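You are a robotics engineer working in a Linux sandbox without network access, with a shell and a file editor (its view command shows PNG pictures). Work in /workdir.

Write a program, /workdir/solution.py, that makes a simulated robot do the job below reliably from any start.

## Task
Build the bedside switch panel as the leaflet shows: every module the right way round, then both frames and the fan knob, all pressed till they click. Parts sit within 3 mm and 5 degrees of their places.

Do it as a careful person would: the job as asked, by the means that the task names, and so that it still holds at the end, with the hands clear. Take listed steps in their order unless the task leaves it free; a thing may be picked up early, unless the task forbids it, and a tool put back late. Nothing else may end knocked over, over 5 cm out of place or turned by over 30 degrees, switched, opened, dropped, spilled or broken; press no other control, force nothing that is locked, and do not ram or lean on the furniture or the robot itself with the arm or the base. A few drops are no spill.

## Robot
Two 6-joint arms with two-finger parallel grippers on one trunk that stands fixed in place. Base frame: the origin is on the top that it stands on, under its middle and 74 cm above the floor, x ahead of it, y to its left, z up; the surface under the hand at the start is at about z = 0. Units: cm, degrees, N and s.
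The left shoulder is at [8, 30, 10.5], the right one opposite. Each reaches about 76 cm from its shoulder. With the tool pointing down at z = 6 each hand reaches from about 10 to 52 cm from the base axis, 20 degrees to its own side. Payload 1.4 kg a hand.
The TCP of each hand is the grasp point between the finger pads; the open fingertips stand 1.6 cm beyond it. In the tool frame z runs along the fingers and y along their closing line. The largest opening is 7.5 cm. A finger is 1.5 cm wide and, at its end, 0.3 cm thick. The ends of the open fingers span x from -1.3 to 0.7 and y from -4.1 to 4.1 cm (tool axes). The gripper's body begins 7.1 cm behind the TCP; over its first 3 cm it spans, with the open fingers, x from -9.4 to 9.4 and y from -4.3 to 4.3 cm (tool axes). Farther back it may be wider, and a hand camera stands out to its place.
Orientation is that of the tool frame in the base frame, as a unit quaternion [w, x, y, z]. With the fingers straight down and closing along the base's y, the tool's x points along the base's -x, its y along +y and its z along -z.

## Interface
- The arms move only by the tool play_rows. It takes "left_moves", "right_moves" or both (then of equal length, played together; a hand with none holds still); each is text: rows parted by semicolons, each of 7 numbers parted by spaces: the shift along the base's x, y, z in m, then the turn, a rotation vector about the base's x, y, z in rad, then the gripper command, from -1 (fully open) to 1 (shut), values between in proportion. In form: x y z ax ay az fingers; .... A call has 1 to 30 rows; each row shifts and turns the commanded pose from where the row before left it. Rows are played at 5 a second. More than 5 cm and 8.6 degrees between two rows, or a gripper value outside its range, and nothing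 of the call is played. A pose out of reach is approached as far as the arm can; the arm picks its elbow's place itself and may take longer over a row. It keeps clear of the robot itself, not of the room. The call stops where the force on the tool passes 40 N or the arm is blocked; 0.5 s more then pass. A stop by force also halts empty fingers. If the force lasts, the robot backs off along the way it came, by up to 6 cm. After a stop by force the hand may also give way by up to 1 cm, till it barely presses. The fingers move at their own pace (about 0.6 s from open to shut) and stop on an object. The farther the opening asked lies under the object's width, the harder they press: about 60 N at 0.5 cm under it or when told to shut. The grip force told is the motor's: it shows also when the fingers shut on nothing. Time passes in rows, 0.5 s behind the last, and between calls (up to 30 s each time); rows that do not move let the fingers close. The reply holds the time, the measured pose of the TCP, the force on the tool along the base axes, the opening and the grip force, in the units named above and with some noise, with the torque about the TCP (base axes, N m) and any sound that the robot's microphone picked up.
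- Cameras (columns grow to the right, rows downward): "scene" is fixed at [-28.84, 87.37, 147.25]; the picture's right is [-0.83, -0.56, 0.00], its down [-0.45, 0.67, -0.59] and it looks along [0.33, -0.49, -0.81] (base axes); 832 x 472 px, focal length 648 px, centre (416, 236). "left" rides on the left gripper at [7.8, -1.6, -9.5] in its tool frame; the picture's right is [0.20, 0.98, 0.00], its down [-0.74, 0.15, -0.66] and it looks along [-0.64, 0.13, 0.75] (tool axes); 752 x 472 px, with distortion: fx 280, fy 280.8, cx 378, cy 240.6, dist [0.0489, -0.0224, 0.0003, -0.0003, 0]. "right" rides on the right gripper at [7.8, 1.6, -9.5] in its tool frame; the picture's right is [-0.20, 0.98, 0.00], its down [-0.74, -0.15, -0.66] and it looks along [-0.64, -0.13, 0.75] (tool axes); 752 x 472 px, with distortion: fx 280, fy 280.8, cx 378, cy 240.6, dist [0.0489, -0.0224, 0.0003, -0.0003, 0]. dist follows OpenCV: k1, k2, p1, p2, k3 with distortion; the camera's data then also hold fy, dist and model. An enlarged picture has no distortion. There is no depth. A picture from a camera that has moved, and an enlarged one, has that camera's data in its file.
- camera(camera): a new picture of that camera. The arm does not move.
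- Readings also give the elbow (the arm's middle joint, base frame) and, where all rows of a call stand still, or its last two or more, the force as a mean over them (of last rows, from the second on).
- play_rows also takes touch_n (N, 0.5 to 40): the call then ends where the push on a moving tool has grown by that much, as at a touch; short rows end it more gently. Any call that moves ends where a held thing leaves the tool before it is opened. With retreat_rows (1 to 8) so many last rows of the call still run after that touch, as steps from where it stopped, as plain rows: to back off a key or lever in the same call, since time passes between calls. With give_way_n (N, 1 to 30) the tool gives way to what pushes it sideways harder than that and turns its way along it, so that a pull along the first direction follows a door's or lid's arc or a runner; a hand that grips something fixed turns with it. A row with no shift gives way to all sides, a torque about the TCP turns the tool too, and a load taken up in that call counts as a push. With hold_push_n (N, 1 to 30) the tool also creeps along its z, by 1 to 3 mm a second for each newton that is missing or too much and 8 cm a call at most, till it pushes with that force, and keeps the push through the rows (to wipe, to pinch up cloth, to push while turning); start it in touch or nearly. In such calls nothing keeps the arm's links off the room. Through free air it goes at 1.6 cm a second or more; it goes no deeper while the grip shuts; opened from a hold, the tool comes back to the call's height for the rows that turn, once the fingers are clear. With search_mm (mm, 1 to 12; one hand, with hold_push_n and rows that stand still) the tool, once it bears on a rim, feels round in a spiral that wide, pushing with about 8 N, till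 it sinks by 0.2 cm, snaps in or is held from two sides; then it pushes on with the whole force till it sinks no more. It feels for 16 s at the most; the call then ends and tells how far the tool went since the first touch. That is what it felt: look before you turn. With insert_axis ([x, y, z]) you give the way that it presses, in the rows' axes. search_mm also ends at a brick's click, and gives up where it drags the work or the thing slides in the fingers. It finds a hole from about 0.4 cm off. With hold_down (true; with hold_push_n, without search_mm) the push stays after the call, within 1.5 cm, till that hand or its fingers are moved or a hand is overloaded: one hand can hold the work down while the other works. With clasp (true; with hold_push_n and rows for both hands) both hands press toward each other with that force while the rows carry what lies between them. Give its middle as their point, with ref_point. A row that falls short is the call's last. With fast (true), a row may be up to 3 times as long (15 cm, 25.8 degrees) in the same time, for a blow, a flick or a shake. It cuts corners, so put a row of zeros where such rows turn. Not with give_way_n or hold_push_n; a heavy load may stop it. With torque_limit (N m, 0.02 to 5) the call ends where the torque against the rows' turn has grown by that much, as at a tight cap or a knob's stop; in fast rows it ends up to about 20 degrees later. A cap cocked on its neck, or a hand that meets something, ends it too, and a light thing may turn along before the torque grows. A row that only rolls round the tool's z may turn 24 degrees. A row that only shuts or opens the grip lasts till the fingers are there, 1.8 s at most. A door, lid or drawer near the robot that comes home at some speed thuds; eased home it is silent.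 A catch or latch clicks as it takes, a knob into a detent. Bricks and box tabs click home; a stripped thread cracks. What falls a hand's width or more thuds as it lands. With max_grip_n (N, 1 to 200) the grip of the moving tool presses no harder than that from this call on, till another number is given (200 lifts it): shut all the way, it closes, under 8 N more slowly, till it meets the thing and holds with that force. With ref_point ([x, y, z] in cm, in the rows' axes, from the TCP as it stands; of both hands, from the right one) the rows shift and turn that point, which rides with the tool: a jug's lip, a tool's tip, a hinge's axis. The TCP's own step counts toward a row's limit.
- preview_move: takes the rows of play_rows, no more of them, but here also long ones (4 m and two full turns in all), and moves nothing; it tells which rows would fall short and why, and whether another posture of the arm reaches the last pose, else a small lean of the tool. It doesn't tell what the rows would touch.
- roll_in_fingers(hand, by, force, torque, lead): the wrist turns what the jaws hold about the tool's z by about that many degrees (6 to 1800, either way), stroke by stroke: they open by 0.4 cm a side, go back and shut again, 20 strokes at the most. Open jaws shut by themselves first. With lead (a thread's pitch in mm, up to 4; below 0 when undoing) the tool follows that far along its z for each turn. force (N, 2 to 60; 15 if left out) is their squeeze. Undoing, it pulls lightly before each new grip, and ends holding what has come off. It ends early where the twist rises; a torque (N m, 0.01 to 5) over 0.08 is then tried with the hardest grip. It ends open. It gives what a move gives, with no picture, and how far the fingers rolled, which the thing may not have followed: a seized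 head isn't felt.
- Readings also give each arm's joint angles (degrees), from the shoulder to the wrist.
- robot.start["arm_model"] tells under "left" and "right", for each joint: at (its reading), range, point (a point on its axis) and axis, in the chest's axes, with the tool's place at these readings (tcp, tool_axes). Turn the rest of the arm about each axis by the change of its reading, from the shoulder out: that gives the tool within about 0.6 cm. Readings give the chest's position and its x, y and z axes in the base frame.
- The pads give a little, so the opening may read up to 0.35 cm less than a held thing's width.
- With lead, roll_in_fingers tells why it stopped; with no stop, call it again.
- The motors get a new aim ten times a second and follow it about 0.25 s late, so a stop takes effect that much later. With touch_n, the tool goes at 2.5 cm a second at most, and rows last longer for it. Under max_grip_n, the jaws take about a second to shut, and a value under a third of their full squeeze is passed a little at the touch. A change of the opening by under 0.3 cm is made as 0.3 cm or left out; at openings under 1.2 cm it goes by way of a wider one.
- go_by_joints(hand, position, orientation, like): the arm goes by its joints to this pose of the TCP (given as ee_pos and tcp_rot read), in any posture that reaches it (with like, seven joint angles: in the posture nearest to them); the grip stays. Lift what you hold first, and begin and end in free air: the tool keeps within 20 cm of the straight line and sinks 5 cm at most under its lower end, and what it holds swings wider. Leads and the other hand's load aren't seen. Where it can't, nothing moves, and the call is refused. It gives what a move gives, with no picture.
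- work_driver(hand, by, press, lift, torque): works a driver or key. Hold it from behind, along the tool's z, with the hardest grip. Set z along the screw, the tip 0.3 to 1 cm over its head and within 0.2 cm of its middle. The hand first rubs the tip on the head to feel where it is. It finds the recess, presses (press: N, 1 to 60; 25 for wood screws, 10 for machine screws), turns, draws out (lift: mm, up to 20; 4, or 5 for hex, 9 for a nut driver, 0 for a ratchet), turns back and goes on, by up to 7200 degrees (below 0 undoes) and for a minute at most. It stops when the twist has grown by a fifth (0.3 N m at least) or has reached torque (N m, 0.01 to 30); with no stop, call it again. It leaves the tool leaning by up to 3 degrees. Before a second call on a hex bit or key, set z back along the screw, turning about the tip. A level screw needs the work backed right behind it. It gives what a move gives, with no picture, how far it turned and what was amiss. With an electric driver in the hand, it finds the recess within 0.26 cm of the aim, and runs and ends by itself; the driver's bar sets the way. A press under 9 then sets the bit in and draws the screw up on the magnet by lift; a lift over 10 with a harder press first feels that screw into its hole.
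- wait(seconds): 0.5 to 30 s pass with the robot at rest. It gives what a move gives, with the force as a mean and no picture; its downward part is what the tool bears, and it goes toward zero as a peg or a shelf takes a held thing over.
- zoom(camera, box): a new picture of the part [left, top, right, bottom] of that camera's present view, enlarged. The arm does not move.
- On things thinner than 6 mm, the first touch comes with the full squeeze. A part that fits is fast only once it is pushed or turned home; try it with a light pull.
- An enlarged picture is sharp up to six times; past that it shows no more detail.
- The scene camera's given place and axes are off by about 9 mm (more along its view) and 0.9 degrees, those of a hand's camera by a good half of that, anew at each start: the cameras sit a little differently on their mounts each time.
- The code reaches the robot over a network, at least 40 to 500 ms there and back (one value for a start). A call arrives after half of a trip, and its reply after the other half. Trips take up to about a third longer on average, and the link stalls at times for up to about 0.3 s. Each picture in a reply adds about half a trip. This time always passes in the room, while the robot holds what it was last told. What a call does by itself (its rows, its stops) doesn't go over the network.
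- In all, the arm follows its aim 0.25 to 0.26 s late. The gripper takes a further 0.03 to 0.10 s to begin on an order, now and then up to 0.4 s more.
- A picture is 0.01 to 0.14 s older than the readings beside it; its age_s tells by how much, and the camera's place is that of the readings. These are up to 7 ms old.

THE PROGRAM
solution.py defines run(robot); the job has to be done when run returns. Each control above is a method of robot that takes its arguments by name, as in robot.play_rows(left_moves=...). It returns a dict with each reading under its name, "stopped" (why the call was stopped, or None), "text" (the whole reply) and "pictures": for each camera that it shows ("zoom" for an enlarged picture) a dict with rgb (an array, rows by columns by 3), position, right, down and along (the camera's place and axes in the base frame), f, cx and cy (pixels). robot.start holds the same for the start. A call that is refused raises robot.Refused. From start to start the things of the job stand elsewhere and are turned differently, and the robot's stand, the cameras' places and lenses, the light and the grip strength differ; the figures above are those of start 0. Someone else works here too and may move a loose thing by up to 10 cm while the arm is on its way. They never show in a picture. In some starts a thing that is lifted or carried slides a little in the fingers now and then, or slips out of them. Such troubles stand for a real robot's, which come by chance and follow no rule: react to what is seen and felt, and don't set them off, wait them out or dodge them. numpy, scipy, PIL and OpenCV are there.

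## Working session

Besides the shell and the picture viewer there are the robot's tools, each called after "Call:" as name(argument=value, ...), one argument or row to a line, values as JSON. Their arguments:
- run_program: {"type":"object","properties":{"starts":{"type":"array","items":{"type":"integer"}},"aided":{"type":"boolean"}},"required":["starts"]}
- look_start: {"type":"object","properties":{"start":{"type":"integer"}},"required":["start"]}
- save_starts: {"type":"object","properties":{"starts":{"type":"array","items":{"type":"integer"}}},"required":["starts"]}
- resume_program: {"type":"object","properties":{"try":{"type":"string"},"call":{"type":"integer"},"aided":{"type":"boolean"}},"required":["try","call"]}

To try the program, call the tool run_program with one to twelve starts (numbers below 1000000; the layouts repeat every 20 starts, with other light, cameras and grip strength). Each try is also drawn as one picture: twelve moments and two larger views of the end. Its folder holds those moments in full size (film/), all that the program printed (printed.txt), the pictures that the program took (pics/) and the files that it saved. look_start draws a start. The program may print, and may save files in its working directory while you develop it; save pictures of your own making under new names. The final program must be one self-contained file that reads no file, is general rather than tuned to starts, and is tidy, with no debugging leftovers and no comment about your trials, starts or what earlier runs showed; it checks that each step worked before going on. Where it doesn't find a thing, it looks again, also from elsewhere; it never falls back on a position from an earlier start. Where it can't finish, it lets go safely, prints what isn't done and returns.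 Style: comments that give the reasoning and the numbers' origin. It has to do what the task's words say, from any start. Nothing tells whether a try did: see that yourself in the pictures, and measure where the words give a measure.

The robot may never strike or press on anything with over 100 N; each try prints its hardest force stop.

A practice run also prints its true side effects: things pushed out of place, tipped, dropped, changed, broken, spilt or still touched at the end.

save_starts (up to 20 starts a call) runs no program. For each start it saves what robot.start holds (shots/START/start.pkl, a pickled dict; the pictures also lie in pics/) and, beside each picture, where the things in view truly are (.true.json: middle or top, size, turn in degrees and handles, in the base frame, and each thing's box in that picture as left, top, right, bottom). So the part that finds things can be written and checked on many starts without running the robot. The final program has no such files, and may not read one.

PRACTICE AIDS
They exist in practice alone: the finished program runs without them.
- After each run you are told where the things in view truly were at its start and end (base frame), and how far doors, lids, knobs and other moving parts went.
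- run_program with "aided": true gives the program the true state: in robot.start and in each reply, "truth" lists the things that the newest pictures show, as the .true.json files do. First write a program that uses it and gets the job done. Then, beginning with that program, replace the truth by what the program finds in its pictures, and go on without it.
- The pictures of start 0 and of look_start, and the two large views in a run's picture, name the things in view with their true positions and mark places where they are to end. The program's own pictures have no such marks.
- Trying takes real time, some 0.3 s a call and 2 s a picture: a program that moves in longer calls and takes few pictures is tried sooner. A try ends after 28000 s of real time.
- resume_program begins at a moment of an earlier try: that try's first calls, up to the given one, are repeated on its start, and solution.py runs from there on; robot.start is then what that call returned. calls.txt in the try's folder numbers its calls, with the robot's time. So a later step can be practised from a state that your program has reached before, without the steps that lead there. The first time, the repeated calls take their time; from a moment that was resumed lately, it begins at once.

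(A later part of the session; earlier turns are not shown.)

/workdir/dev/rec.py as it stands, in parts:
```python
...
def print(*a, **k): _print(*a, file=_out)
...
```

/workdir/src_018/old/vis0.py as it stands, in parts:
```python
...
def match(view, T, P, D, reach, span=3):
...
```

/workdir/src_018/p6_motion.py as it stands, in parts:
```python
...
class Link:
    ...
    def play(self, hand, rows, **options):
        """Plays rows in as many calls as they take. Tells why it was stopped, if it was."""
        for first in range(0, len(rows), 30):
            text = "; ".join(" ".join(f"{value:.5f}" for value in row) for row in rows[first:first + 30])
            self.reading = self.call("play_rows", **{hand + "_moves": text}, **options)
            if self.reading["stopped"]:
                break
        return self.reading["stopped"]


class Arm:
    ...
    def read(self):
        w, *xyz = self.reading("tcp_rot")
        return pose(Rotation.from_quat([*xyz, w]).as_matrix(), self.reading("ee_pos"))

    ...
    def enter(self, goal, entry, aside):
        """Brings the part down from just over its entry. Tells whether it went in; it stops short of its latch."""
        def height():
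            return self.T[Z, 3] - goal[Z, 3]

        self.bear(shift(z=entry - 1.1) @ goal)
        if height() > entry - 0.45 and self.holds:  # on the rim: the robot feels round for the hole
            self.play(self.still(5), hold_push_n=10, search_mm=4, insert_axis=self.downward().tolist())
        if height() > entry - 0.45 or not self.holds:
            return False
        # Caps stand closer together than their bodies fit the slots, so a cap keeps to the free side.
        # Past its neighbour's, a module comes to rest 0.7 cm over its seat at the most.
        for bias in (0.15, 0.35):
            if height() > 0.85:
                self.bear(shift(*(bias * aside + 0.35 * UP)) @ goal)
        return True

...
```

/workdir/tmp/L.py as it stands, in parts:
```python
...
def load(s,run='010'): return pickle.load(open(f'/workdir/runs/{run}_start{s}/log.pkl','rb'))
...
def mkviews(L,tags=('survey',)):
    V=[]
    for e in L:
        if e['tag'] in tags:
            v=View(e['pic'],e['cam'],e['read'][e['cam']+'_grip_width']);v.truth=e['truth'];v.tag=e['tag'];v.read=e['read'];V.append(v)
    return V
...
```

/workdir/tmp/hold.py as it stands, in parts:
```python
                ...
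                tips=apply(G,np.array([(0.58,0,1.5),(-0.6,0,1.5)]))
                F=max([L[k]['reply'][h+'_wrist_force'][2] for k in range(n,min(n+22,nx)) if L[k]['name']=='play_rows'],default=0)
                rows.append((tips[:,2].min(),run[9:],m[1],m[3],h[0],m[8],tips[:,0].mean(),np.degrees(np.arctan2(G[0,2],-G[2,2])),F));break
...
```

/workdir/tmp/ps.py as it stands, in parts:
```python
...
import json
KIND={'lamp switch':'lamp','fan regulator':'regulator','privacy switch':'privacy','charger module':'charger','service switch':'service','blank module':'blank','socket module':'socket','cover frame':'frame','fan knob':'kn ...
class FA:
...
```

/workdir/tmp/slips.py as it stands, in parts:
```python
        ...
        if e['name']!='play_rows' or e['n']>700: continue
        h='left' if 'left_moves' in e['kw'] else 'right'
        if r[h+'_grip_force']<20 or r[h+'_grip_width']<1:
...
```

View /workdir/tmp/a.png

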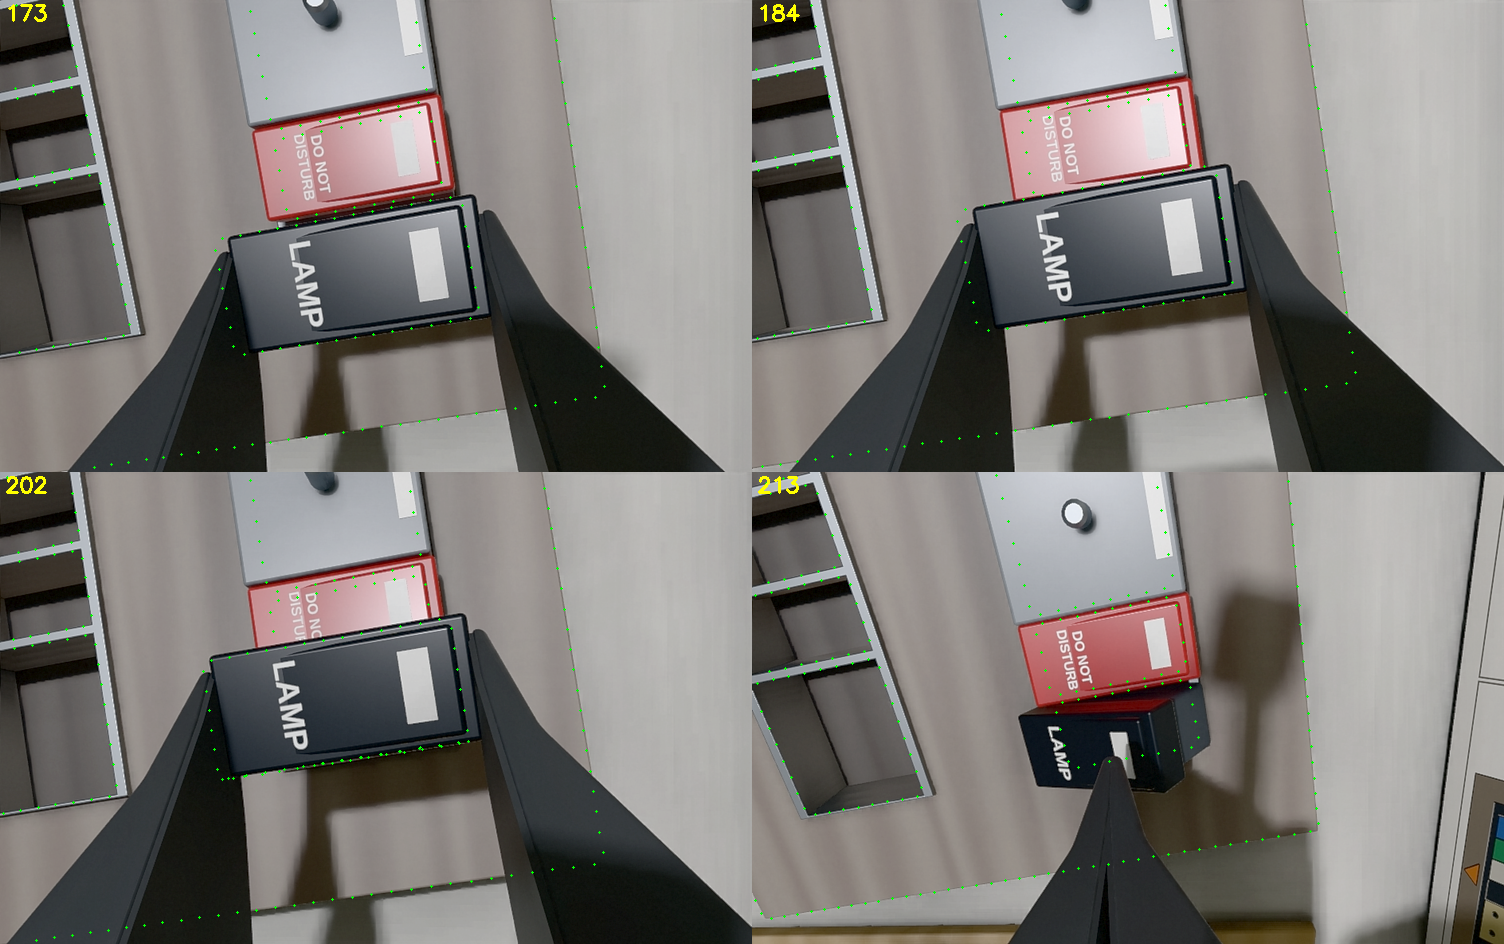

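```bash
cd /workdir && export OMP_NUM_THREADS=1 && cat > tmp/ent.py <<'EOF'
# per guide_in: kind, lean, last stage offset, final height, search?
import sys,re,glob,collections
import numpy as np
rows=[]
for d in sorted(glob.glob('runs/%s_start*'%sys.argv[1]),key=lambda d:int(d.split('start')[1])):
    cur=None
    for l in open(d+'/dev.txt'):
        m=re.match(r'STEP #(\d+) t(\d+) (\w+) \((\w+)\) (\w+) (IN|via) (\S+) (\S+)',l)
        if m: st=m
        m=re.match(r'  #(\d+) panel',l)
        if m: cur=dict(run=d.split('start')[1],n=int(m[1]),kind=st[3],hand=st[5][0],lean=int(st[8]),off=[],S=False)
        elif l.startswith('  off'):
            cur['off'].append([float(x) for x in l[l.index('[')+1:l.index(']')].split()])
            if len(cur['off'])==1: rows.append(cur)
        elif 'searc' in l: cur['S']=True
if __name__=='__main__':
  for k in ('regulator','socket','frame','knob','single'):
    R=[r for r in rows if r['kind']==k or k=='single' and r['kind'] in('lamp','privacy','blank','service','charger')]
    print(k,len(R),'search',sum(r['S'] for r in R),'final h',' '.join('%.1f%s'%(r['off'][-1][2],'s'*r['S']) for r in sorted(R,key=lambda r:r['off'][-1][2])[:: 1 if k!='single' else 3]))
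  print('failed:',[(r['run'],r['n'],r['kind'],r['lean'],r['off'][-1][2]) for r in rows if r['off'][-1][2]>1.0])
  for name,R in (('direct',[r for r in rows if not r['S']]),('search',[r for r in rows if r['S']])):
    o=np.array([r['off'][-2] for r in R]);print(name,len(R),'rms last stage',np.sqrt((o**2).mean(0)).round(2),'stages',np.mean([len(r['off'])-1 for r in R]).round(1),'lean>25',sum(abs(r['lean'])>25 for r in R))
EOF
python3 tmp/ent.py 018; grep -h pressed runs/018_start*/dev.txt | awk '{print}' | sed 's/[][]//g' | awk '{x+=$3*$3;y+=$4*$4;z+=$5;f+=$12;n++; if($12>25) c++} END{print n, sqrt(x/n), sqrt(y/n), z/n, f/n, c}'
```

```text
regulator 12 search 0 final h 0.2 0.4 0.4 0.5 0.5 0.5 0.5 0.6 0.7 0.7 0.7 0.9
socket 11 search 0 final h 0.3 0.4 0.4 0.5 0.5 0.5 0.6 0.6 0.7 0.7 0.8
frame 22 search 1 final h 0.2 0.2 0.2 0.2 0.2 0.2s 0.3 0.3 0.3 0.3 0.3 0.3 0.4 0.4 0.5 0.5 0.5 0.5 0.6 0.6 0.6 0.6
knob 24 search 19 final h -0.1s -0.1s -0.0s 0.0s 0.1 0.1s 0.1s 0.2 0.2 0.3 0.3 0.7s 0.7s 0.7s 0.8s 0.8s 0.8s 0.8s 0.8s 0.8s 0.8s 0.8s 0.8s 0.9s
single 98 search 33 final h 0.6 0.7s 0.7 0.7s 0.7s 0.7s 0.7 0.7s 0.7s 0.7 0.8s 0.8 0.8s 0.8 0.8 0.8s 0.9 0.9 0.9 0.9 1.0 1.0 1.0 1.2 1.2 1.3 1.3 1.3 1.3 1.3 1.4 2.0s 2.1s
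failed: [('0', 100, 'lamp', 0, 1.24), ('0', 144, 'privacy', 5, 1.2), ('0', 191, 'lamp', 10, 1.33), ('0', 223, 'blank', 0, 1.08), ('0', 390, 'lamp', 0, 1.32), ('1', 321, 'lamp', 0, 1.2), ('2', 235, 'service', 10, 1.29), ('2', 306, 'lamp', 5, 1.29), ('3', 67, 'lamp', -10, 1.03), ('3', 103, 'lamp', 0, 1.3), ('3', 140, 'privacy', -35, 1.05), ('3', 197, 'blank', 5, 1.38), ('3', 270, 'charger', 5, 1.27), ('3', 309, 'lamp', 0, 1.2), ('5', 152, 'lamp', -35, 1.28), ('7', 77, 'lamp', 10, 1.01), ('7', 263, 'charger', 0, 1.29), ('7', 309, 'lamp', 0, 1.02), ('9', 157, 'privacy', 0, 1.3), ('12', 101, 'lamp', 10, 2.1), ('12', 147, 'privacy', -35, 1.24), ('12', 173, 'lamp', -35, 2.04), ('12', 184, 'lamp', -35, 2.07), ('12', 193, 'lamp', -35, 2.14), ('12', 202, 'lamp', -35, 1.89), ('12', 302, 'lamp', -15, 5.23), ('13', 69, 'lamp', 15, 1.04), ('15', 109, 'lamp', 0, 1.32), ('17', 79, 'lamp', 5, 1.24), ('17', 101, 'lamp', 10, 1.34), ('17', 135, 'privacy', 10, 1.37), ('17', 239, 'service', 5, 1.03), ('19', 67, 'lamp', 5, 1.31), ('19', 91, 'lamp', 15, 1.35), ('19', 126, 'privacy', 10, 1.27), ('19', 404, 'lamp', 0, 2.04)]
direct 114 rms last stage [0.04 0.04 2.5  0.18 0.18 0.16] stages 2.7 lean>25 4
search 53 rms last stage [0.07 0.05 2.34 0.22 0.34 0.16] stages 3.0 lean>25 8
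148 0.181257 0.168031 -0.138716 17.9007 6
```

```bash
cd /workdir && export OMP_NUM_THREADS=1 && cat > tmp/ent2.py <<'EOF'
exec(open('tmp/ent.py').read().split("if __name__")[0])
import pickle
NAME={'regulator':'fan reg','knob':'fan knob','frame':'cover'}
ZS={'regulator':4.2,'frame':4.5,'knob':6.2}
LOGS={}
def rel(e,kind,seat=None):
    tr=e['reply'].get('truth') or [];P=[t for t in tr if 'panel' in t['name']]
    if not P: return None
    P=P[0];a=np.radians(P['yaw']);R=np.array([[np.cos(a),np.sin(a)],[-np.sin(a),np.cos(a)]])
    h='left' if 'left_moves' in e['kw'] else 'right'
    C=[t for t in tr if NAME.get(kind,kind) in t['name']]
    if not C: return None
    t=min(C,key=lambda t:np.linalg.norm(np.subtract(t['centre'],e['read'][h+'_ee_pos']))-t['centre'][2])
    u,v=R@(np.array(t['centre'][:2])-P['centre'][:2]);p=2.225/2
    return u-p*round(u/p),v-4.3*np.sign(v),t['centre'][2]-ZS.get(kind,3.7),t['tilt'],e['reply'][h+'_wrist_force'][2],e['reply'][h+'_grip_width']
def trace(r):
    if r['run'] not in LOGS: LOGS[r['run']]={e['n']:e for e in pickle.load(open('runs/%s_start%s/log.pkl'%(sys.argv[1],r['run']),'rb'))['log']}
    L=LOGS[r['run']];out=[]
    for n in range(r['n']+len(r['off'])-1,r['n']+14):
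        if n not in L or L[n]['name']!='play_rows': break
        x=rel(L[n],r['kind'])
        if x: out.append(('S' if 'search_mm' in L[n]['kw'] else '')+'(%.1f %.1f %.1f t%d F%.0f)'%x[:5]+'!'*('heard' in L[n]['reply']))
        if x and x[2]>3.5: break
    return '%s#%d %s%s %d: '%(r['run'],r['n'],r['kind'][:3],r['hand'],r['lean'])+' '.join(out).replace('-0.0','0').replace('0.0','0')
if __name__=='__main__':
    for r in rows:
        if eval(sys.argv[2]): print(trace(r))
EOF
python3 tmp/ent2.py 018 "r['kind']=='knob'" | cut -c1-210; python3 tmp/ent2.py 018 "1.15<r['off'][-1][2]<1.5" | cut -c1-200 | head -12
```

```text
0#488 knol -5: (0 0 1.6 t1 F-0) (0 0.2 1.1 t2 F5) S(0.1 0.2 1.2 t5 F7) (-0.4 -0.3 2.9 t3 F0) (-0.2 0.2 3.7 t3 F-2)
0#497 knol -5: (0.1 -0.1 1.4 t1 F0) (0.1 0 1.1 t1 F4) S(0.3 0 1.2 t8 F8) (0.2 -1.0 2.4 t3 F-1) (-0.3 -0.1 3.4 t5 F-2) (0.2 0.1 4.7 t8 F-1)
0#508 knol -5: (0 0 1.6 t1 F0) (0 0.1 1.1 t1 F6) S(0 0 0 t1 F-2)! (0 0 0 t0 F-1) (0 0 0 t0 F-0)
1#409 knor -5: (-0.1 -0.1 1.7 t2 F0) (-0.2 -0.1 1.1 t3 F6) S(-0.2 -0.1 1.2 t6 F9) (0.1 -0.2 2.4 t3 F-2) (-0.1 -0.2 3.7 t4 F-2)
1#418 knor -5: (-0.2 0.1 1.5 t2 F1) (-0.2 0.1 1.1 t2 F6) S(-0.2 0.1 1.2 t5 F8) (0.1 -0.1 2.9 t3 F-0) (-0.1 0.1 3.4 t3 F-1) (-0.2 -0.1 4.3 t4 F0)
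1#429 knor -5: (-0.1 -0.1 1.5 t2 F0) (-0.2 0.1 1.1 t2 F6) S(-0.2 0.1 1.2 t5 F7) (0.3 0 3.0 t3 F-2) (0.1 0.1 4.0 t4 F2)
1#439 knor -5: (0 -0.1 1.7 t1 F1) (0 -0.1 1.1 t2 F6) S(-0.1 0 1.2 t5 F10) (0.2 0 2.7 t3 F-0) (0.1 0.1 3.4 t3 F-1) (0 -0.1 4.6 t5 F-1)
1#448 knor -5: (0 -0.1 1.8 t1 F0) (0.1 0 0.4 t1 F0) (0 0 0.2 t0 F-1) (0 0 0.2 t0 F0)
2#417 knor -10: (-0.1 -0.1 2.0 t0 F0) (-0.1 0 1.1 t1 F6) S(0 0 0 t1 F-2)! (0 0 0 t0 F-1) (0 0 0 t0 F-1) (0 0 0 t0 F2)
3#397 knor -5: (0 -0.1 1.6 t2 F0) (0.1 0 0.6 t2 F-0) (0 0 0.2 t0 F-1) (0 0 0.2 t0 F0)
5#346 knor -10: (0 0 1.6 t0 F1) (0.1 -0.1 0.4 t1 F-1) (0.1 0 0.2 t0 F-2) (0.1 0 0.2 t0 F-0)
7#395 knor -10: (0 0.1 1.7 t1 F-0) (0 0.2 1.1 t1 F8) S(-0.2 0.3 1.2 t10 F9) (0.3 -0.9 1.1 t2 F0) (0.6 0.4 3.8 t8 F-1)
7#405 knor -10: (0 -0.1 1.8 t1 F1) (-0.1 0 0.2 t1 F1) (-0.1 0 0.2 t0 F0) (-0.1 0 0.2 t0 F-0) (-0.1 0 0.2 t0 F-1)
9#434 knol 0: (-0.2 0 1.8 t1 F0) (-0.2 0.1 1.1 t1 F9) S(-0.1 0.2 1.2 t5 F8) (-0.2 -0.7 3.1 t2 F-2) (0.1 -0.2 4.1 t3 F-3)
9#443 knol 0: (-0.1 0 2.1 t1 F1) (-0.1 0 1.1 t1 F6) S(-0.1 0.1 1.1 t4 F7) (-0.1 -0.1 3.2 t2 F-0) (0 0 4.0 t2 F-1)
9#451 knol 0: (-0.1 0 1.8 t1 F-0) (0 0.1 1.1 t1 F5) S(0 0.2 1.2 t7 F10) (0.1 -1.3 2.7 t2 F0) (0.4 -0.3 4.0 t5 F-2)
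9#461 knol 0: (-0.1 0 2.0 t1 F-0) (-0.1 0.1 1.1 t1 F8) S(0 0.1 1.1 t4 F10) (0 -0.4 3.1 t2 F-0) (0.1 -0.2 3.8 t2 F-2)
9#470 knol 0: (-0.1 0 1.9 t2 F0) (-0.1 0.1 1.1 t1 F6) S(0 0.2 1.2 t5 F9) (0 -0.7 2.9 t2 F-1) (0.3 -0.1 4.1 t3 F-1)
9#491 knol 0: (0 0 1.8 t1 F1) (0 0 1.0 t1 F6) S(0 0 0.3 t2 F0) (0 0 0.2 t0 F-2) (0 0 0.2 t0 F-0) (0 0 0.2 t0 F-0)
13#377 knor -10: (0.2 0 1.9 t1 F1) (0.1 0 1.1 t2 F4) S(0.1 0 0.3 t2 F-1) (0.1 0 0.2 t0 F-2) (0.1 0 0.2 t0 F-1)
15#385 knor 0: (0 0 1.6 t1 F0) (-0.1 0.1 1.1 t1 F6) S(0 0 0.2 t1 F1) (0 0 0.2 t0 F-1) (0 0 0.2 t0 F-0)
17#414 knor -5: (-0.1 0 1.7 t1 F0) (-0.1 0 1.1 t2 F5) S(0 0 0.3 t1 F0) (0 0 0.2 t0 F-2) (0 0 0.2 t0 F0) (0 0 0.2 t0 F0)
19#518 knor 10: (0 -0.3 1.4 t2 F0) (0 -0.2 1.1 t1 F2) S(0 -0.2 1.1 t1 F10) (0 -0.2 1.7 t1 F-1) (-0.1 -0.1 4.2 t0 F-1)
19#528 knor 10: (0 -0.2 1.7 t2 F-1) (0 0 0.6 t2 F1) (0 0 0.2 t0 F-3) (0 0 0.2 t0 F1)
0#100 laml 0: (-0.1 -0.1 2.7 t1 F-0) (-0.1 0 1.5 t1 F2) (-0.1 0 1.3 t2 F5) (-0.1 0 1.3 t2 F4) (0 -0.1 1.6 t5 F0) (0 -0.1 1.6 t5 F0)
0#144 pril 5: (0 0 2.4 t0 F1) (0 -0.1 1.4 t0 F4) (0 -0.1 1.2 t1 F3) (0 -0.1 1.2 t1 F3) (0 -0.1 1.2 t2 F-2) (0 -0.1 1.2 t2 F2)
0#191 lamr 10: (0.1 -0.1 2.6 t1 F1) (0 0 1.4 t1 F2) (0.1 -0.1 1.3 t2 F4) (0.1 -0.1 1.3 t2 F3) (0.1 -0.1 1.6 t3 F-2) (0.1 -0.1 1.6 t3 F0)
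0#390 laml 0: (-0.1 0.1 2.5 t1 F0) (-0.1 0.1 1.5 t1 F1) (-0.1 0.1 1.4 t1 F4) (-0.1 0.1 1.4 t1 F3) (-0.1 -0.1 1.6 t9 F-2) (-0.1 -0.1 1.6 t9 F1)
1#321 lamr 0: (0 -0.1 3.0 t0 F-0) (0 0 1.6 t1 F0) (0 0 1.3 t1 F3) (0 0 1.3 t2 F3) (0 -0.1 1.6 t3 F-0) (0 -0.1 1.6 t3 F0)
2#235 serr 10: (0.1 0 2.8 t1 F0) (0 0.1 1.5 t0 F1) (0 0.1 1.3 t0 F4) (0 0.1 1.3 t0 F2) (0 0.1 1.6 t4 F0) (0 0.1 1.6 t4 F-0)
2#306 lamr 5: (0 0 2.9 t0 F0) (0 -0.1 1.5 t1 F2) (0 -0.1 1.3 t2 F3) (0 -0.1 1.3 t2 F4) (0 -0.1 1.6 t3 F-1) (0 -0.1 1.6 t3 F0)
3#103 lamr 0: (0.2 0.1 2.4 t0 F1) (0.1 0 1.5 t1 F2) (0.1 0 1.3 t1 F5) (0.1 0 1.3 t1 F5) (0.1 0 1.6 t1 F-0) (0.1 0 1.6 t1 F1)
3#197 blal 5: (0.2 0 2.5 t0 F-2) (0 0.1 1.5 t0 F0) (0 0.1 1.4 t0 F6) (0 0.1 1.4 t0 F5) (0 0.1 1.6 t1 F-1) (0 0.1 1.6 t1 F1)
3#270 char 5: (0 0 2.4 t0 F-0) (0 0 1.6 t0 F2) (0 0 1.3 t0 F5) (0 0 1.3 t0 F3) (0 0.2 1.6 t9 F-1) (0 0.2 1.6 t9 F1)
3#309 lamr 0: (0.1 0 2.9 t0 F0) (0.1 0 1.6 t0 F1) (0.1 0 1.3 t1 F4) (0.1 0 1.3 t1 F5) (0.1 -0.1 1.6 t2 F-0) (0.1 -0.1 1.6 t2 F-0)
5#152 lamr -35: (0.2 0.1 2.7 t1 F-1) (0.1 0.1 1.5 t1 F2) (0.1 0.1 1.4 t2 F3) (0.1 0.1 1.4 t2 F2) (0.1 0.1 1.6 t2 F-1) (0.1 0.1 1.6 t2 F-0)
```

```bash
cd /workdir && wc -l src/*.py && cat mk.sh
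```

```text
  150 src/p1_geometry.py
  140 src/p2_models.py
  213 src/p3_vision.py
  198 src/p4_calib.py
  218 src/p5_parts.py
  305 src/p6_motion.py
  165 src/p7_plan.py
  397 src/p8_job.py
 1786 total
#!/bin/bash
# dev build: mk.sh [extra dev files]
cd /workdir; cat src/p[1-8]*.py dev/rec.py dev/hooks.py "$@" > solution.py && python3 -c "import solution"
```

```bash
cd /workdir && cat src/p8*.py
```

```text
# ---------------------------------------------------------------- the job

# Where the left tool goes to look round (x, y, yaw, lean), about as high as its wrist lets it look down.
# Between them these views show every spot of its half of the table at least twice, and the panel thrice.
LOOKOUTS = [(30, 32, -60, 5), (34, 23, -45, 5), (34, 11, -45, 10), (30, 8, -105, 10), (26, 8, -90, 5),
            (18, 14, -15, 5), (22, 11, 15, 5), (28, 32, 45, 5), (28, 38, 60, 5)]
WAITING = (24, 35, 0, 5)

# Every part's seat on the panel, in the leaflet's order; a cap ends on the rim, a frame on the panel.
SEATS = [(kind, shift(u * PITCH, v * ROW, RIM + CAP_HEIGHT + 0.03)) for kind, u, v, _ in SLOTS]
SEATS += [("frame", shift(0, v * ROW, FRAME_HEIGHT + 0.04)) for v in (1, -1)] + [("knob", shift(0, ROW, 3.1))]
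ENTRY = {"frame": 1.4, "knob": 1.1}  # how high over its seat a part begins to go in; a module, by its body
PROUD = 0.4  # about how high over its seat a part stands before it is pressed
CLOSE_REACHES = (0.6, 0.4, 0.25, 0.15, 0.1)


def lookout(hand, x, y, yaw, lean):
    return tool_pose((x, y * SIDE[hand], 17), yaw * SIDE[hand], lean)


def around(shape, T, margin):
    """Points that frame a shape with a margin, for an enlarged picture."""
    return (apply(T, shape.corners)[:, None] + margin * np.r_[np.eye(3)[:2], -np.eye(3)[:2]]).reshape(-1, 3)


class Job:
    def __init__(self, robot):
        self.link = Link(robot)
        self.arms = {hand: Arm(self.link, hand) for hand in SIDE}
        self.working = None  # the arm that is not waiting at its side
        self.panel, self.boards, self.parts, self.refuted = None, {}, [], []
        self.fitted, self.open_seats = [], list(SEATS)

    # ------------------------------------------------------------ knowing where things are

    @property
    def bases(self):
        return [self.panel, *self.boards.values()]

    def others(self, part=None):
        """All things that stand on the table, but for one."""
        held = [arm.part for arm in self.arms.values()]
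        return [thing for thing in self.bases + self.parts if thing is not part and thing not in held]

    def missing(self):
        needed, known = Counter(kind for kind, _ in self.open_seats), Counter(part.kind for part in self.parts)
        return list((needed - known).elements())

    def first_survey(self):
        """Looks round with both hands, and calibrates them on what they see. Tells whether that worked."""
        views = []
        for hand, arm in self.arms.items():
            for place in LOOKOUTS:
                arm.play(arm.rows([inverse(hand, lookout(hand, *place))]))
                views.append(arm.look())
            arm.play(arm.rows([inverse(hand, lookout(hand, *WAITING))]))
        landmarks = calibrate({hand: arm.calibration for hand, arm in self.arms.items()}, views)
        if landmarks:
            self.panel, *boards = landmarks
            self.boards = dict(zip(SIDE, boards))
            self.add_parts(views, SIDE, False)
        return bool(landmarks)

    def survey(self, hands, fallen=False):
        """Looks round anew on the sides of these hands, as something is not where it was."""
        views = []
        for arm in sorted((self.arms[hand] for hand in hands), key=lambda arm: arm is not self.working):
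            self.use(arm)
            if not arm.part:
                arm.set_opening(FULL_OPENING)
            ground = Ground(self.others())
            for place in LOOKOUTS:
                arm.travel(lookout(arm.hand, *place), ground)
                views.append(arm.calibration.prepare(arm.look()))
        area = self.panel.T[:2, 3] - 15, self.panel.T[:2, 3] + 15
        yaws = heading(self.panel.T[:3, X]) + np.arange(-60, 61, 3.0)
        poses = search(PANEL, shift(z=PANEL_TOP), views, area, yaws, 0.25, 8) + [self.panel.T]
        found = best_fit(self.panel.shape, poses, near(views, self.panel.middle), [], (0.8, 0.5, 0.3, 0.2), (0.6, 0.1, 0.3, 2))
        if found.score > 0.35:
            self.panel.T = level(found.T, PANEL_TOP)
        self.boards.update({hand: find_board(views, hand, self.panel) for hand in hands})
        self.add_parts(views, hands, fallen)

    def add_parts(self, views, hands, fallen):
        """Puts what the views show of the hands' sides in the place of what was known of them."""
        held = [arm.part for arm in self.arms.values()]
        self.parts = [part for part in self.parts if part in held or all(part.middle[Y] * SIDE[hand] < -3 for hand in hands)]
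        for all_ways in (False, True)[:1 + fallen]:
            self.parts += find_parts(views, hands, self.missing(), self.others(), self.bases, all_ways, self.refuted)

    def survey_near(self, point, fallen=False):
        """A thing is moved by 10 cm at the most, so from further out it stays on its side."""
        self.survey([hand for hand in SIDE if point[Y] * SIDE[hand] > -10], fallen)

    def find_again(self, part, view):
        """Fits a loose part in a close view. Tells whether it is still there."""
        others = self.others(part)
        # A single view tells little of the tilt, so that stays about as the survey found it.
        found, slack = Fit(part.T), slack_of(part.T, 0.4, 0.35, 0.7, 3)
        across = np.linalg.svd([part.middle - view.T[:3, 3]])[2][1:]  # two directions at right angles to the sight
        for offset in itertools.product((0, 0.6, -0.6), repeat=2):
            if found.score < 0.72:  # the right fit scores 0.7 to 0.9; one that locks on a rocker's outline, 0.6
                tried = fit(part.shape, shift(*offset @ across) @ part.T, [view], others, CLOSE_REACHES, slack)
                found = max(found, tried, key=lambda option: option.evidence)
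        there = Thing(part.shape, found.T)
        self.note("again", view, part.kind, found, part.T)
        if found.score < 0.45 or found.count < 20 or colour_misfits(there, [part.kind], [view], others)[0] > 7:
            self.refuted.append(part)
            return False
        part.T = found.T
        read_mark(part, [view], others)
        return True

    def find_in_hand(self, arm, view):
        """Measures how the part sits in the fingers. Their pads leave it free to slide and tip in their plane."""
        def tried(x, z, lean, slide, tip):
            hold = shift(x, 0, TIP + z) @ spin(Y, lean) @ shift(z=-TIP) @ arm.hold
            axes = np.kron(np.eye(2), hold[:3, :3])
            slack = axes.T @ np.diag(np.square([slide, 0.1, slide, 0.4, tip, 0.4])) @ axes
            return fit(arm.part.shape, arm.T @ hold, [view], [], CLOSE_REACHES, slack)

        options = [(0, tried(0, 0, 0, 0.25, 0.6))]
        # A dark foot before a dark slot may pass for a tipped one, so a slip has to fit clearly better.
        if options[0][1].score < 0.8:
            options += [(3, tried(x, z, 0, 0.3, 1.5)) for x, z in ((0.6, 0), (-0.6, 0), (0, 0.6), (0, -0.6))]
            options += [(6, tried(0, 0, lean, 0.4, 4)) for lean in (0, -10, 10)]
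        _, found = max(options, key=lambda option: option[1].evidence - option[0])
        self.note("hand", view, arm.part.kind, found, arm.T @ arm.hold)
        if found.score > 0.42:
            arm.hold = inv(arm.T) @ found.T
        arm.part.T = arm.T @ arm.hold

    def find_panel_again(self, view, hiding):
        """The panel's pose as this view has it, or None if it is not where it was."""
        def tried(step):
            T = self.panel.T @ shift(step * PITCH)
            return fit(self.panel.shape, T, [view], [hiding], CLOSE_REACHES, slack_of(T, 0.4, 0.25, 0.5, 1))

        # Moved by just a pitch it would still fit in part, so these places are tried too.
        found, *shifted = map(tried, (0, -1, 1))
        self.note("panel", view, "panel", found, self.panel.T, [round(other.score, 2) for other in shifted])
        if found.score < 0.5 or found.count < 30 or found.score < max(other.score for other in shifted) - 0.03:
            return None
        self.panel.T = level(found.T, PANEL_TOP)
        return found.T

    def note(self, *args):
        pass

    # ------------------------------------------------------------ handling a part

    def use(self, arm):
        """Only one arm works at a time; the other one waits at its side."""
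        if self.working not in (None, arm):
            self.working.travel(lookout(self.working.hand, *WAITING), Ground(self.others()))
        self.working = arm

    def let_go(self, arm):
        if arm.part:
            arm.part.T = arm.T @ arm.hold
        arm.part = None
        arm.set_opening(max(arm.opening, arm.width) + PLAY)
        arm.rise(HOVER, pause=3)

    def lost(self, arm):
        """Tells whether the part has left the fingers, and then looks for it."""
        if arm.holds:
            return False
        self.parts.remove(arm.part)
        self.let_go(arm)
        self.survey(SIDE, fallen=True)
        return True

    def take(self, part, step):
        """Takes a part up. Tells whether the hand holds it; if not, what is known has been renewed."""
        arm, planned = step.arm, part.T
        self.use(arm)
        arm.set_opening(step.width + PLAY)
        if not arm.travel(shift(z=HOVER) @ part.T @ step.grasp, Ground(self.others())):
            return False
        if not self.find_again(part, arm.look_at(around(part.shape, part.T, 2.0))):
            self.survey_near(part.middle, fallen=True)
            return False
        distance, angle = apart(planned, part.T)
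        if distance > 1.0 or angle > 8:  # moved, or the other way round: that needs a new plan
            return False
        goal = part.T @ step.grasp
        arm.play(arm.line(shift(z=HOVER - 1) @ goal))
        if arm.lower(goal, 0.3) < 0.45:
            # The closing pads centre the part and square it; the rest of the tool's error stays in the hold.
            arm.part, arm.width, arm.source = part, step.width, part.T
            arm.hold = inv(step.grasp @ nudge(gap(goal, arm.T) * [1, 0, 1, 0, 1, 0]))
            arm.set_opening(0)
            arm.play(arm.still(2))
            if arm.holds:
                arm.rise(HOVER)
                return not self.lost(arm)
        arm.width = step.width
        arm.bar(goal)
        self.let_go(arm)
        self.survey_near(part.middle, fallen=True)
        return False

    def put_down(self, arm, place):
        """Puts the part down on a free place. Tells whether the hand is empty now."""
        part, goal = arm.part, place @ inv(arm.hold)
        arrived = arm.travel(shift(z=HOVER) @ goal, Ground(self.others()))
        if self.lost(arm):
            return True
        if not arrived:
            return False
        self.find_in_hand(arm, arm.look_at(around(part.shape, arm.T @ arm.hold, 2.0)))
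        goal = place @ inv(arm.hold)
        # Aimed 0.6 cm too deep, so that it surely stands; something is in the way if it stops 0.8 cm too high.
        if arm.lower(shift(z=-0.6) @ goal, 0.85) < 1.4:
            self.let_go(arm)
            part.T = shift(z=place[Z, 3] - part.T[Z, 3]) @ part.T
            return True
        arm.bar(goal)
        arm.rise(HOVER - 1)
        self.survey_near(place[:3, 3])
        return self.lost(arm)

    def put_aside(self, arm):
        """Empties the hand, on any free place that it reaches, or else where it took the part."""
        for _ in range(3):
            arm.part.T = arm.T @ arm.hold
            grasps = Grasps([(inv(arm.hold), arm.width, 0, False)])
            step = plan_aside([arm], Ground(self.others()), arm.part, grasps, True, self.panel.middle)
            if self.put_down(arm, step.place if step else arm.source):
                return
        arm.lower(shift(z=-20) @ arm.T, 0)
        self.let_go(arm)

    def put_in(self, arm, seat):
        """Stands the part in its seat on the panel. Tells whether it did; the hand ends empty."""
        part = arm.part
        for _ in range(5):
            arrived = arm.travel(shift(z=HOVER) @ self.panel.T @ seat @ inv(arm.hold), Ground(self.others()))
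            if self.lost(arm):
                return False
            view = arm.look_at(np.r_[around(part.shape, arm.T @ arm.hold, 1), around(part.shape, self.panel.T @ seat, 4)])
            self.find_in_hand(arm, view)
            read_mark(part, [view], [])
            if not arrived or apart(part.T, self.panel.T @ seat)[1] > 30:
                break
            panel = self.find_panel_again(view, part)
            if panel is None:
                self.survey([arm.hand])
                continue
            if leeway(arm.calibration.joints(panel @ seat @ inv(arm.hold))) < 0:
                break
            if self.guide_in(arm, panel @ seat, panel[:3, X] * self.free_side(seat)):
                self.let_go(arm)
                part.T = self.panel.T @ seat @ shift(z=PROUD)
                return True
            arm.rise((panel @ seat)[Z, 3] + HOVER - (arm.T @ arm.hold)[Z, 3])
        if not self.lost(arm):
            self.put_aside(arm)
        return False

    def free_side(self, seat):
        """Which way along the row a module has no neighbour yet, if it has one on the other side."""
        ways = [(seat - other)[:3, 3] for _, other in self.fitted]
        return sum(np.sign(x) for x, y, z in ways if abs(x) < 1.6 * PITCH and np.hypot(y, z) < 0.1)

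    def guide_in(self, arm, place, aside):
        """Lowers the part to its place. Tells whether it went in."""
        entry = ENTRY.get(arm.part.kind, MODULE_HEIGHT - CAP_HEIGHT)
        goal = place @ inv(arm.hold)
        # The joints trail their aims by a millimetre or two. Coming down in stages, each stage makes good
        # what the last one fell short by.
        for over in (1.0, 0.6, 0.4, 0.3):
            arm.play(arm.line(shift(z=entry + over) @ goal))
            self.note("off", gap(place, arm.T @ arm.hold))
            if over < 1 and np.hypot(*gap(place, arm.T @ arm.hold)[:2]) < 0.07:
                break
        entered = arm.enter(goal, entry, aside)
        self.note("off", gap(place, arm.T @ arm.hold))
        return entered

    def press_home(self, shape, seat):
        """Presses on a part that stands in its seat, with the hand that does so most upright."""
        pokes, arms = pokes_of(shape), list(self.arms.values())
        ground, place = Ground(self.others()), self.panel.T @ seat @ shift(z=PROUD)
        part = Thing(shape, place)
        costs = [grasp_costs(arm, ground, place[None], pokes, 3.0)[0] + 0.7 * (arm is not self.working)
                 + apart(arm.T, place @ pokes.poses)[1] / 300 for arm in arms]
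        if not np.isfinite(costs).any():
            return
        which, best = divmod(np.argmin(costs), len(pokes.poses))
        arm, poke = arms[which], pokes.poses[best]
        self.use(arm)
        arm.set_opening(pokes.width[best])
        if not arm.travel(shift(z=3) @ place @ poke, Ground(self.others() + [part])):
            return
        panel = self.find_panel_again(arm.look_at(around(shape, place, 5)), part)
        if panel is None:
            self.survey([arm.hand])
            return
        arm.play(arm.line(shift(z=1.6) @ panel @ seat @ poke))
        arm.press(panel @ seat @ poke)
        self.note("pressed", gap(panel @ seat, arm.T @ inv(poke)), arm, poke)
        arm.rise(HOVER)

    def secure(self, shape, seat):
        """Presses a part till it clicks, and after it any other whose latch may have let go, nearest first.

        Pressed while still in the fingers, a part would be levered or lifted out of its latch again.
        """
        others = sorted(self.fitted, key=lambda other: apart(other[1], seat)[0]) if self.link.pops else []
        for shape, seat in [(shape, seat)] * 3 + others:
            if self.link.snaps - self.link.pops <= len(self.fitted):
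                self.press_home(shape, seat)

    # ------------------------------------------------------------ the leaflet's steps

    def next_step(self, kind, seat):
        """The part of this kind that is easiest to bring to the seat, and the first step for it."""
        arms = list(self.arms.values())
        turns = (0,) if KINDS[kind].marks else KINDS[kind].turns
        goals = self.panel.T @ seat @ spin(Z, np.array(turns, float))
        parts = [part for part in self.parts if part.kind == kind]
        if kind == "frame":  # the left board's frame is the one that latches on the far row, which comes first
            parts = [] if kind in self.missing() else [max(parts, key=lambda part: part.middle[Y])]
        for all_ways, tight in ((False, False), (True, False), (True, True)):
            steps = [(part, plan(arms, Ground(self.others(part)), part, goals, all_ways, tight)) for part in parts]
            steps = [(part, step) for part, step in steps if step]
            if steps:
                return min(steps, key=lambda option: option[1].cost)
            # Where no finger gets round a part just because of its neighbours, the nearest makes way.
            pairs = [(np.linalg.norm(part.middle - other.middle) - other.shape.radius, part, other)
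                     for part in parts if all_ways and plan(arms, Ground(self.bases), part, goals, all_ways, tight)
                     for other in self.parts if other is not part]
            for distance, part, other in sorted(pairs, key=lambda pair: pair[0]):
                ground = Ground(self.others(other))
                step = plan_aside(arms, ground, other, grasps_of(other.shape, True), False, part.middle)
                if step and distance < 6:
                    return other, step
        return None, None

    def install(self, kind, seat):
        """Brings a part of this kind to its seat. Tells whether it clicked in."""
        shape, snaps, searches = KINDS[kind].shape, self.link.snaps, 0
        for arm in self.arms.values():
            arm.barred = []
        for _ in range(16):
            part, step = self.next_step(kind, seat)
            self.note("step", kind, part, step)
            if step is None:
                searches += 1
                if searches > 3:
                    break
                if searches == 2 and kind in self.missing():  # a survey doesn't see a part that fell into its seat
                    self.parts.append(Thing(shape, self.panel.T @ seat @ shift(z=PROUD), kind))
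                else:
                    self.survey(SIDE, fallen=True)
            elif self.take(part, step):
                if not step.last:
                    if not self.put_down(step.arm, step.place):
                        self.put_aside(step.arm)
                elif self.put_in(step.arm, inv(self.panel.T) @ step.place):
                    self.parts.remove(part)
                    self.secure(shape, seat)
                    if self.link.snaps > snaps:
                        self.fitted.append((shape, seat))
                        self.panel.shape = panel_shape(self.fitted)
                        return True
                    self.parts.append(part)  # it is taken out and put in anew
        return False

    def build(self):
        if not any(self.first_survey() for _ in range(3)):
            return
        while self.open_seats and self.install(*self.open_seats[0]):
            self.open_seats.pop(0)

    def clear_hands(self):
        if self.working:
            if self.working.part:
                self.put_aside(self.working)
            self.use(None)


def run(robot):
    job = Job(robot)
    try:
        job.build()
    except robot.Refused as refusal:
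        print("A call was refused:", refusal)
    job.clear_hands()
    if job.open_seats:
        print("Not fitted:", ", ".join(kind for kind, _ in job.open_seats))
    else:
        print("All modules, both frames and the knob clicked in.")
```

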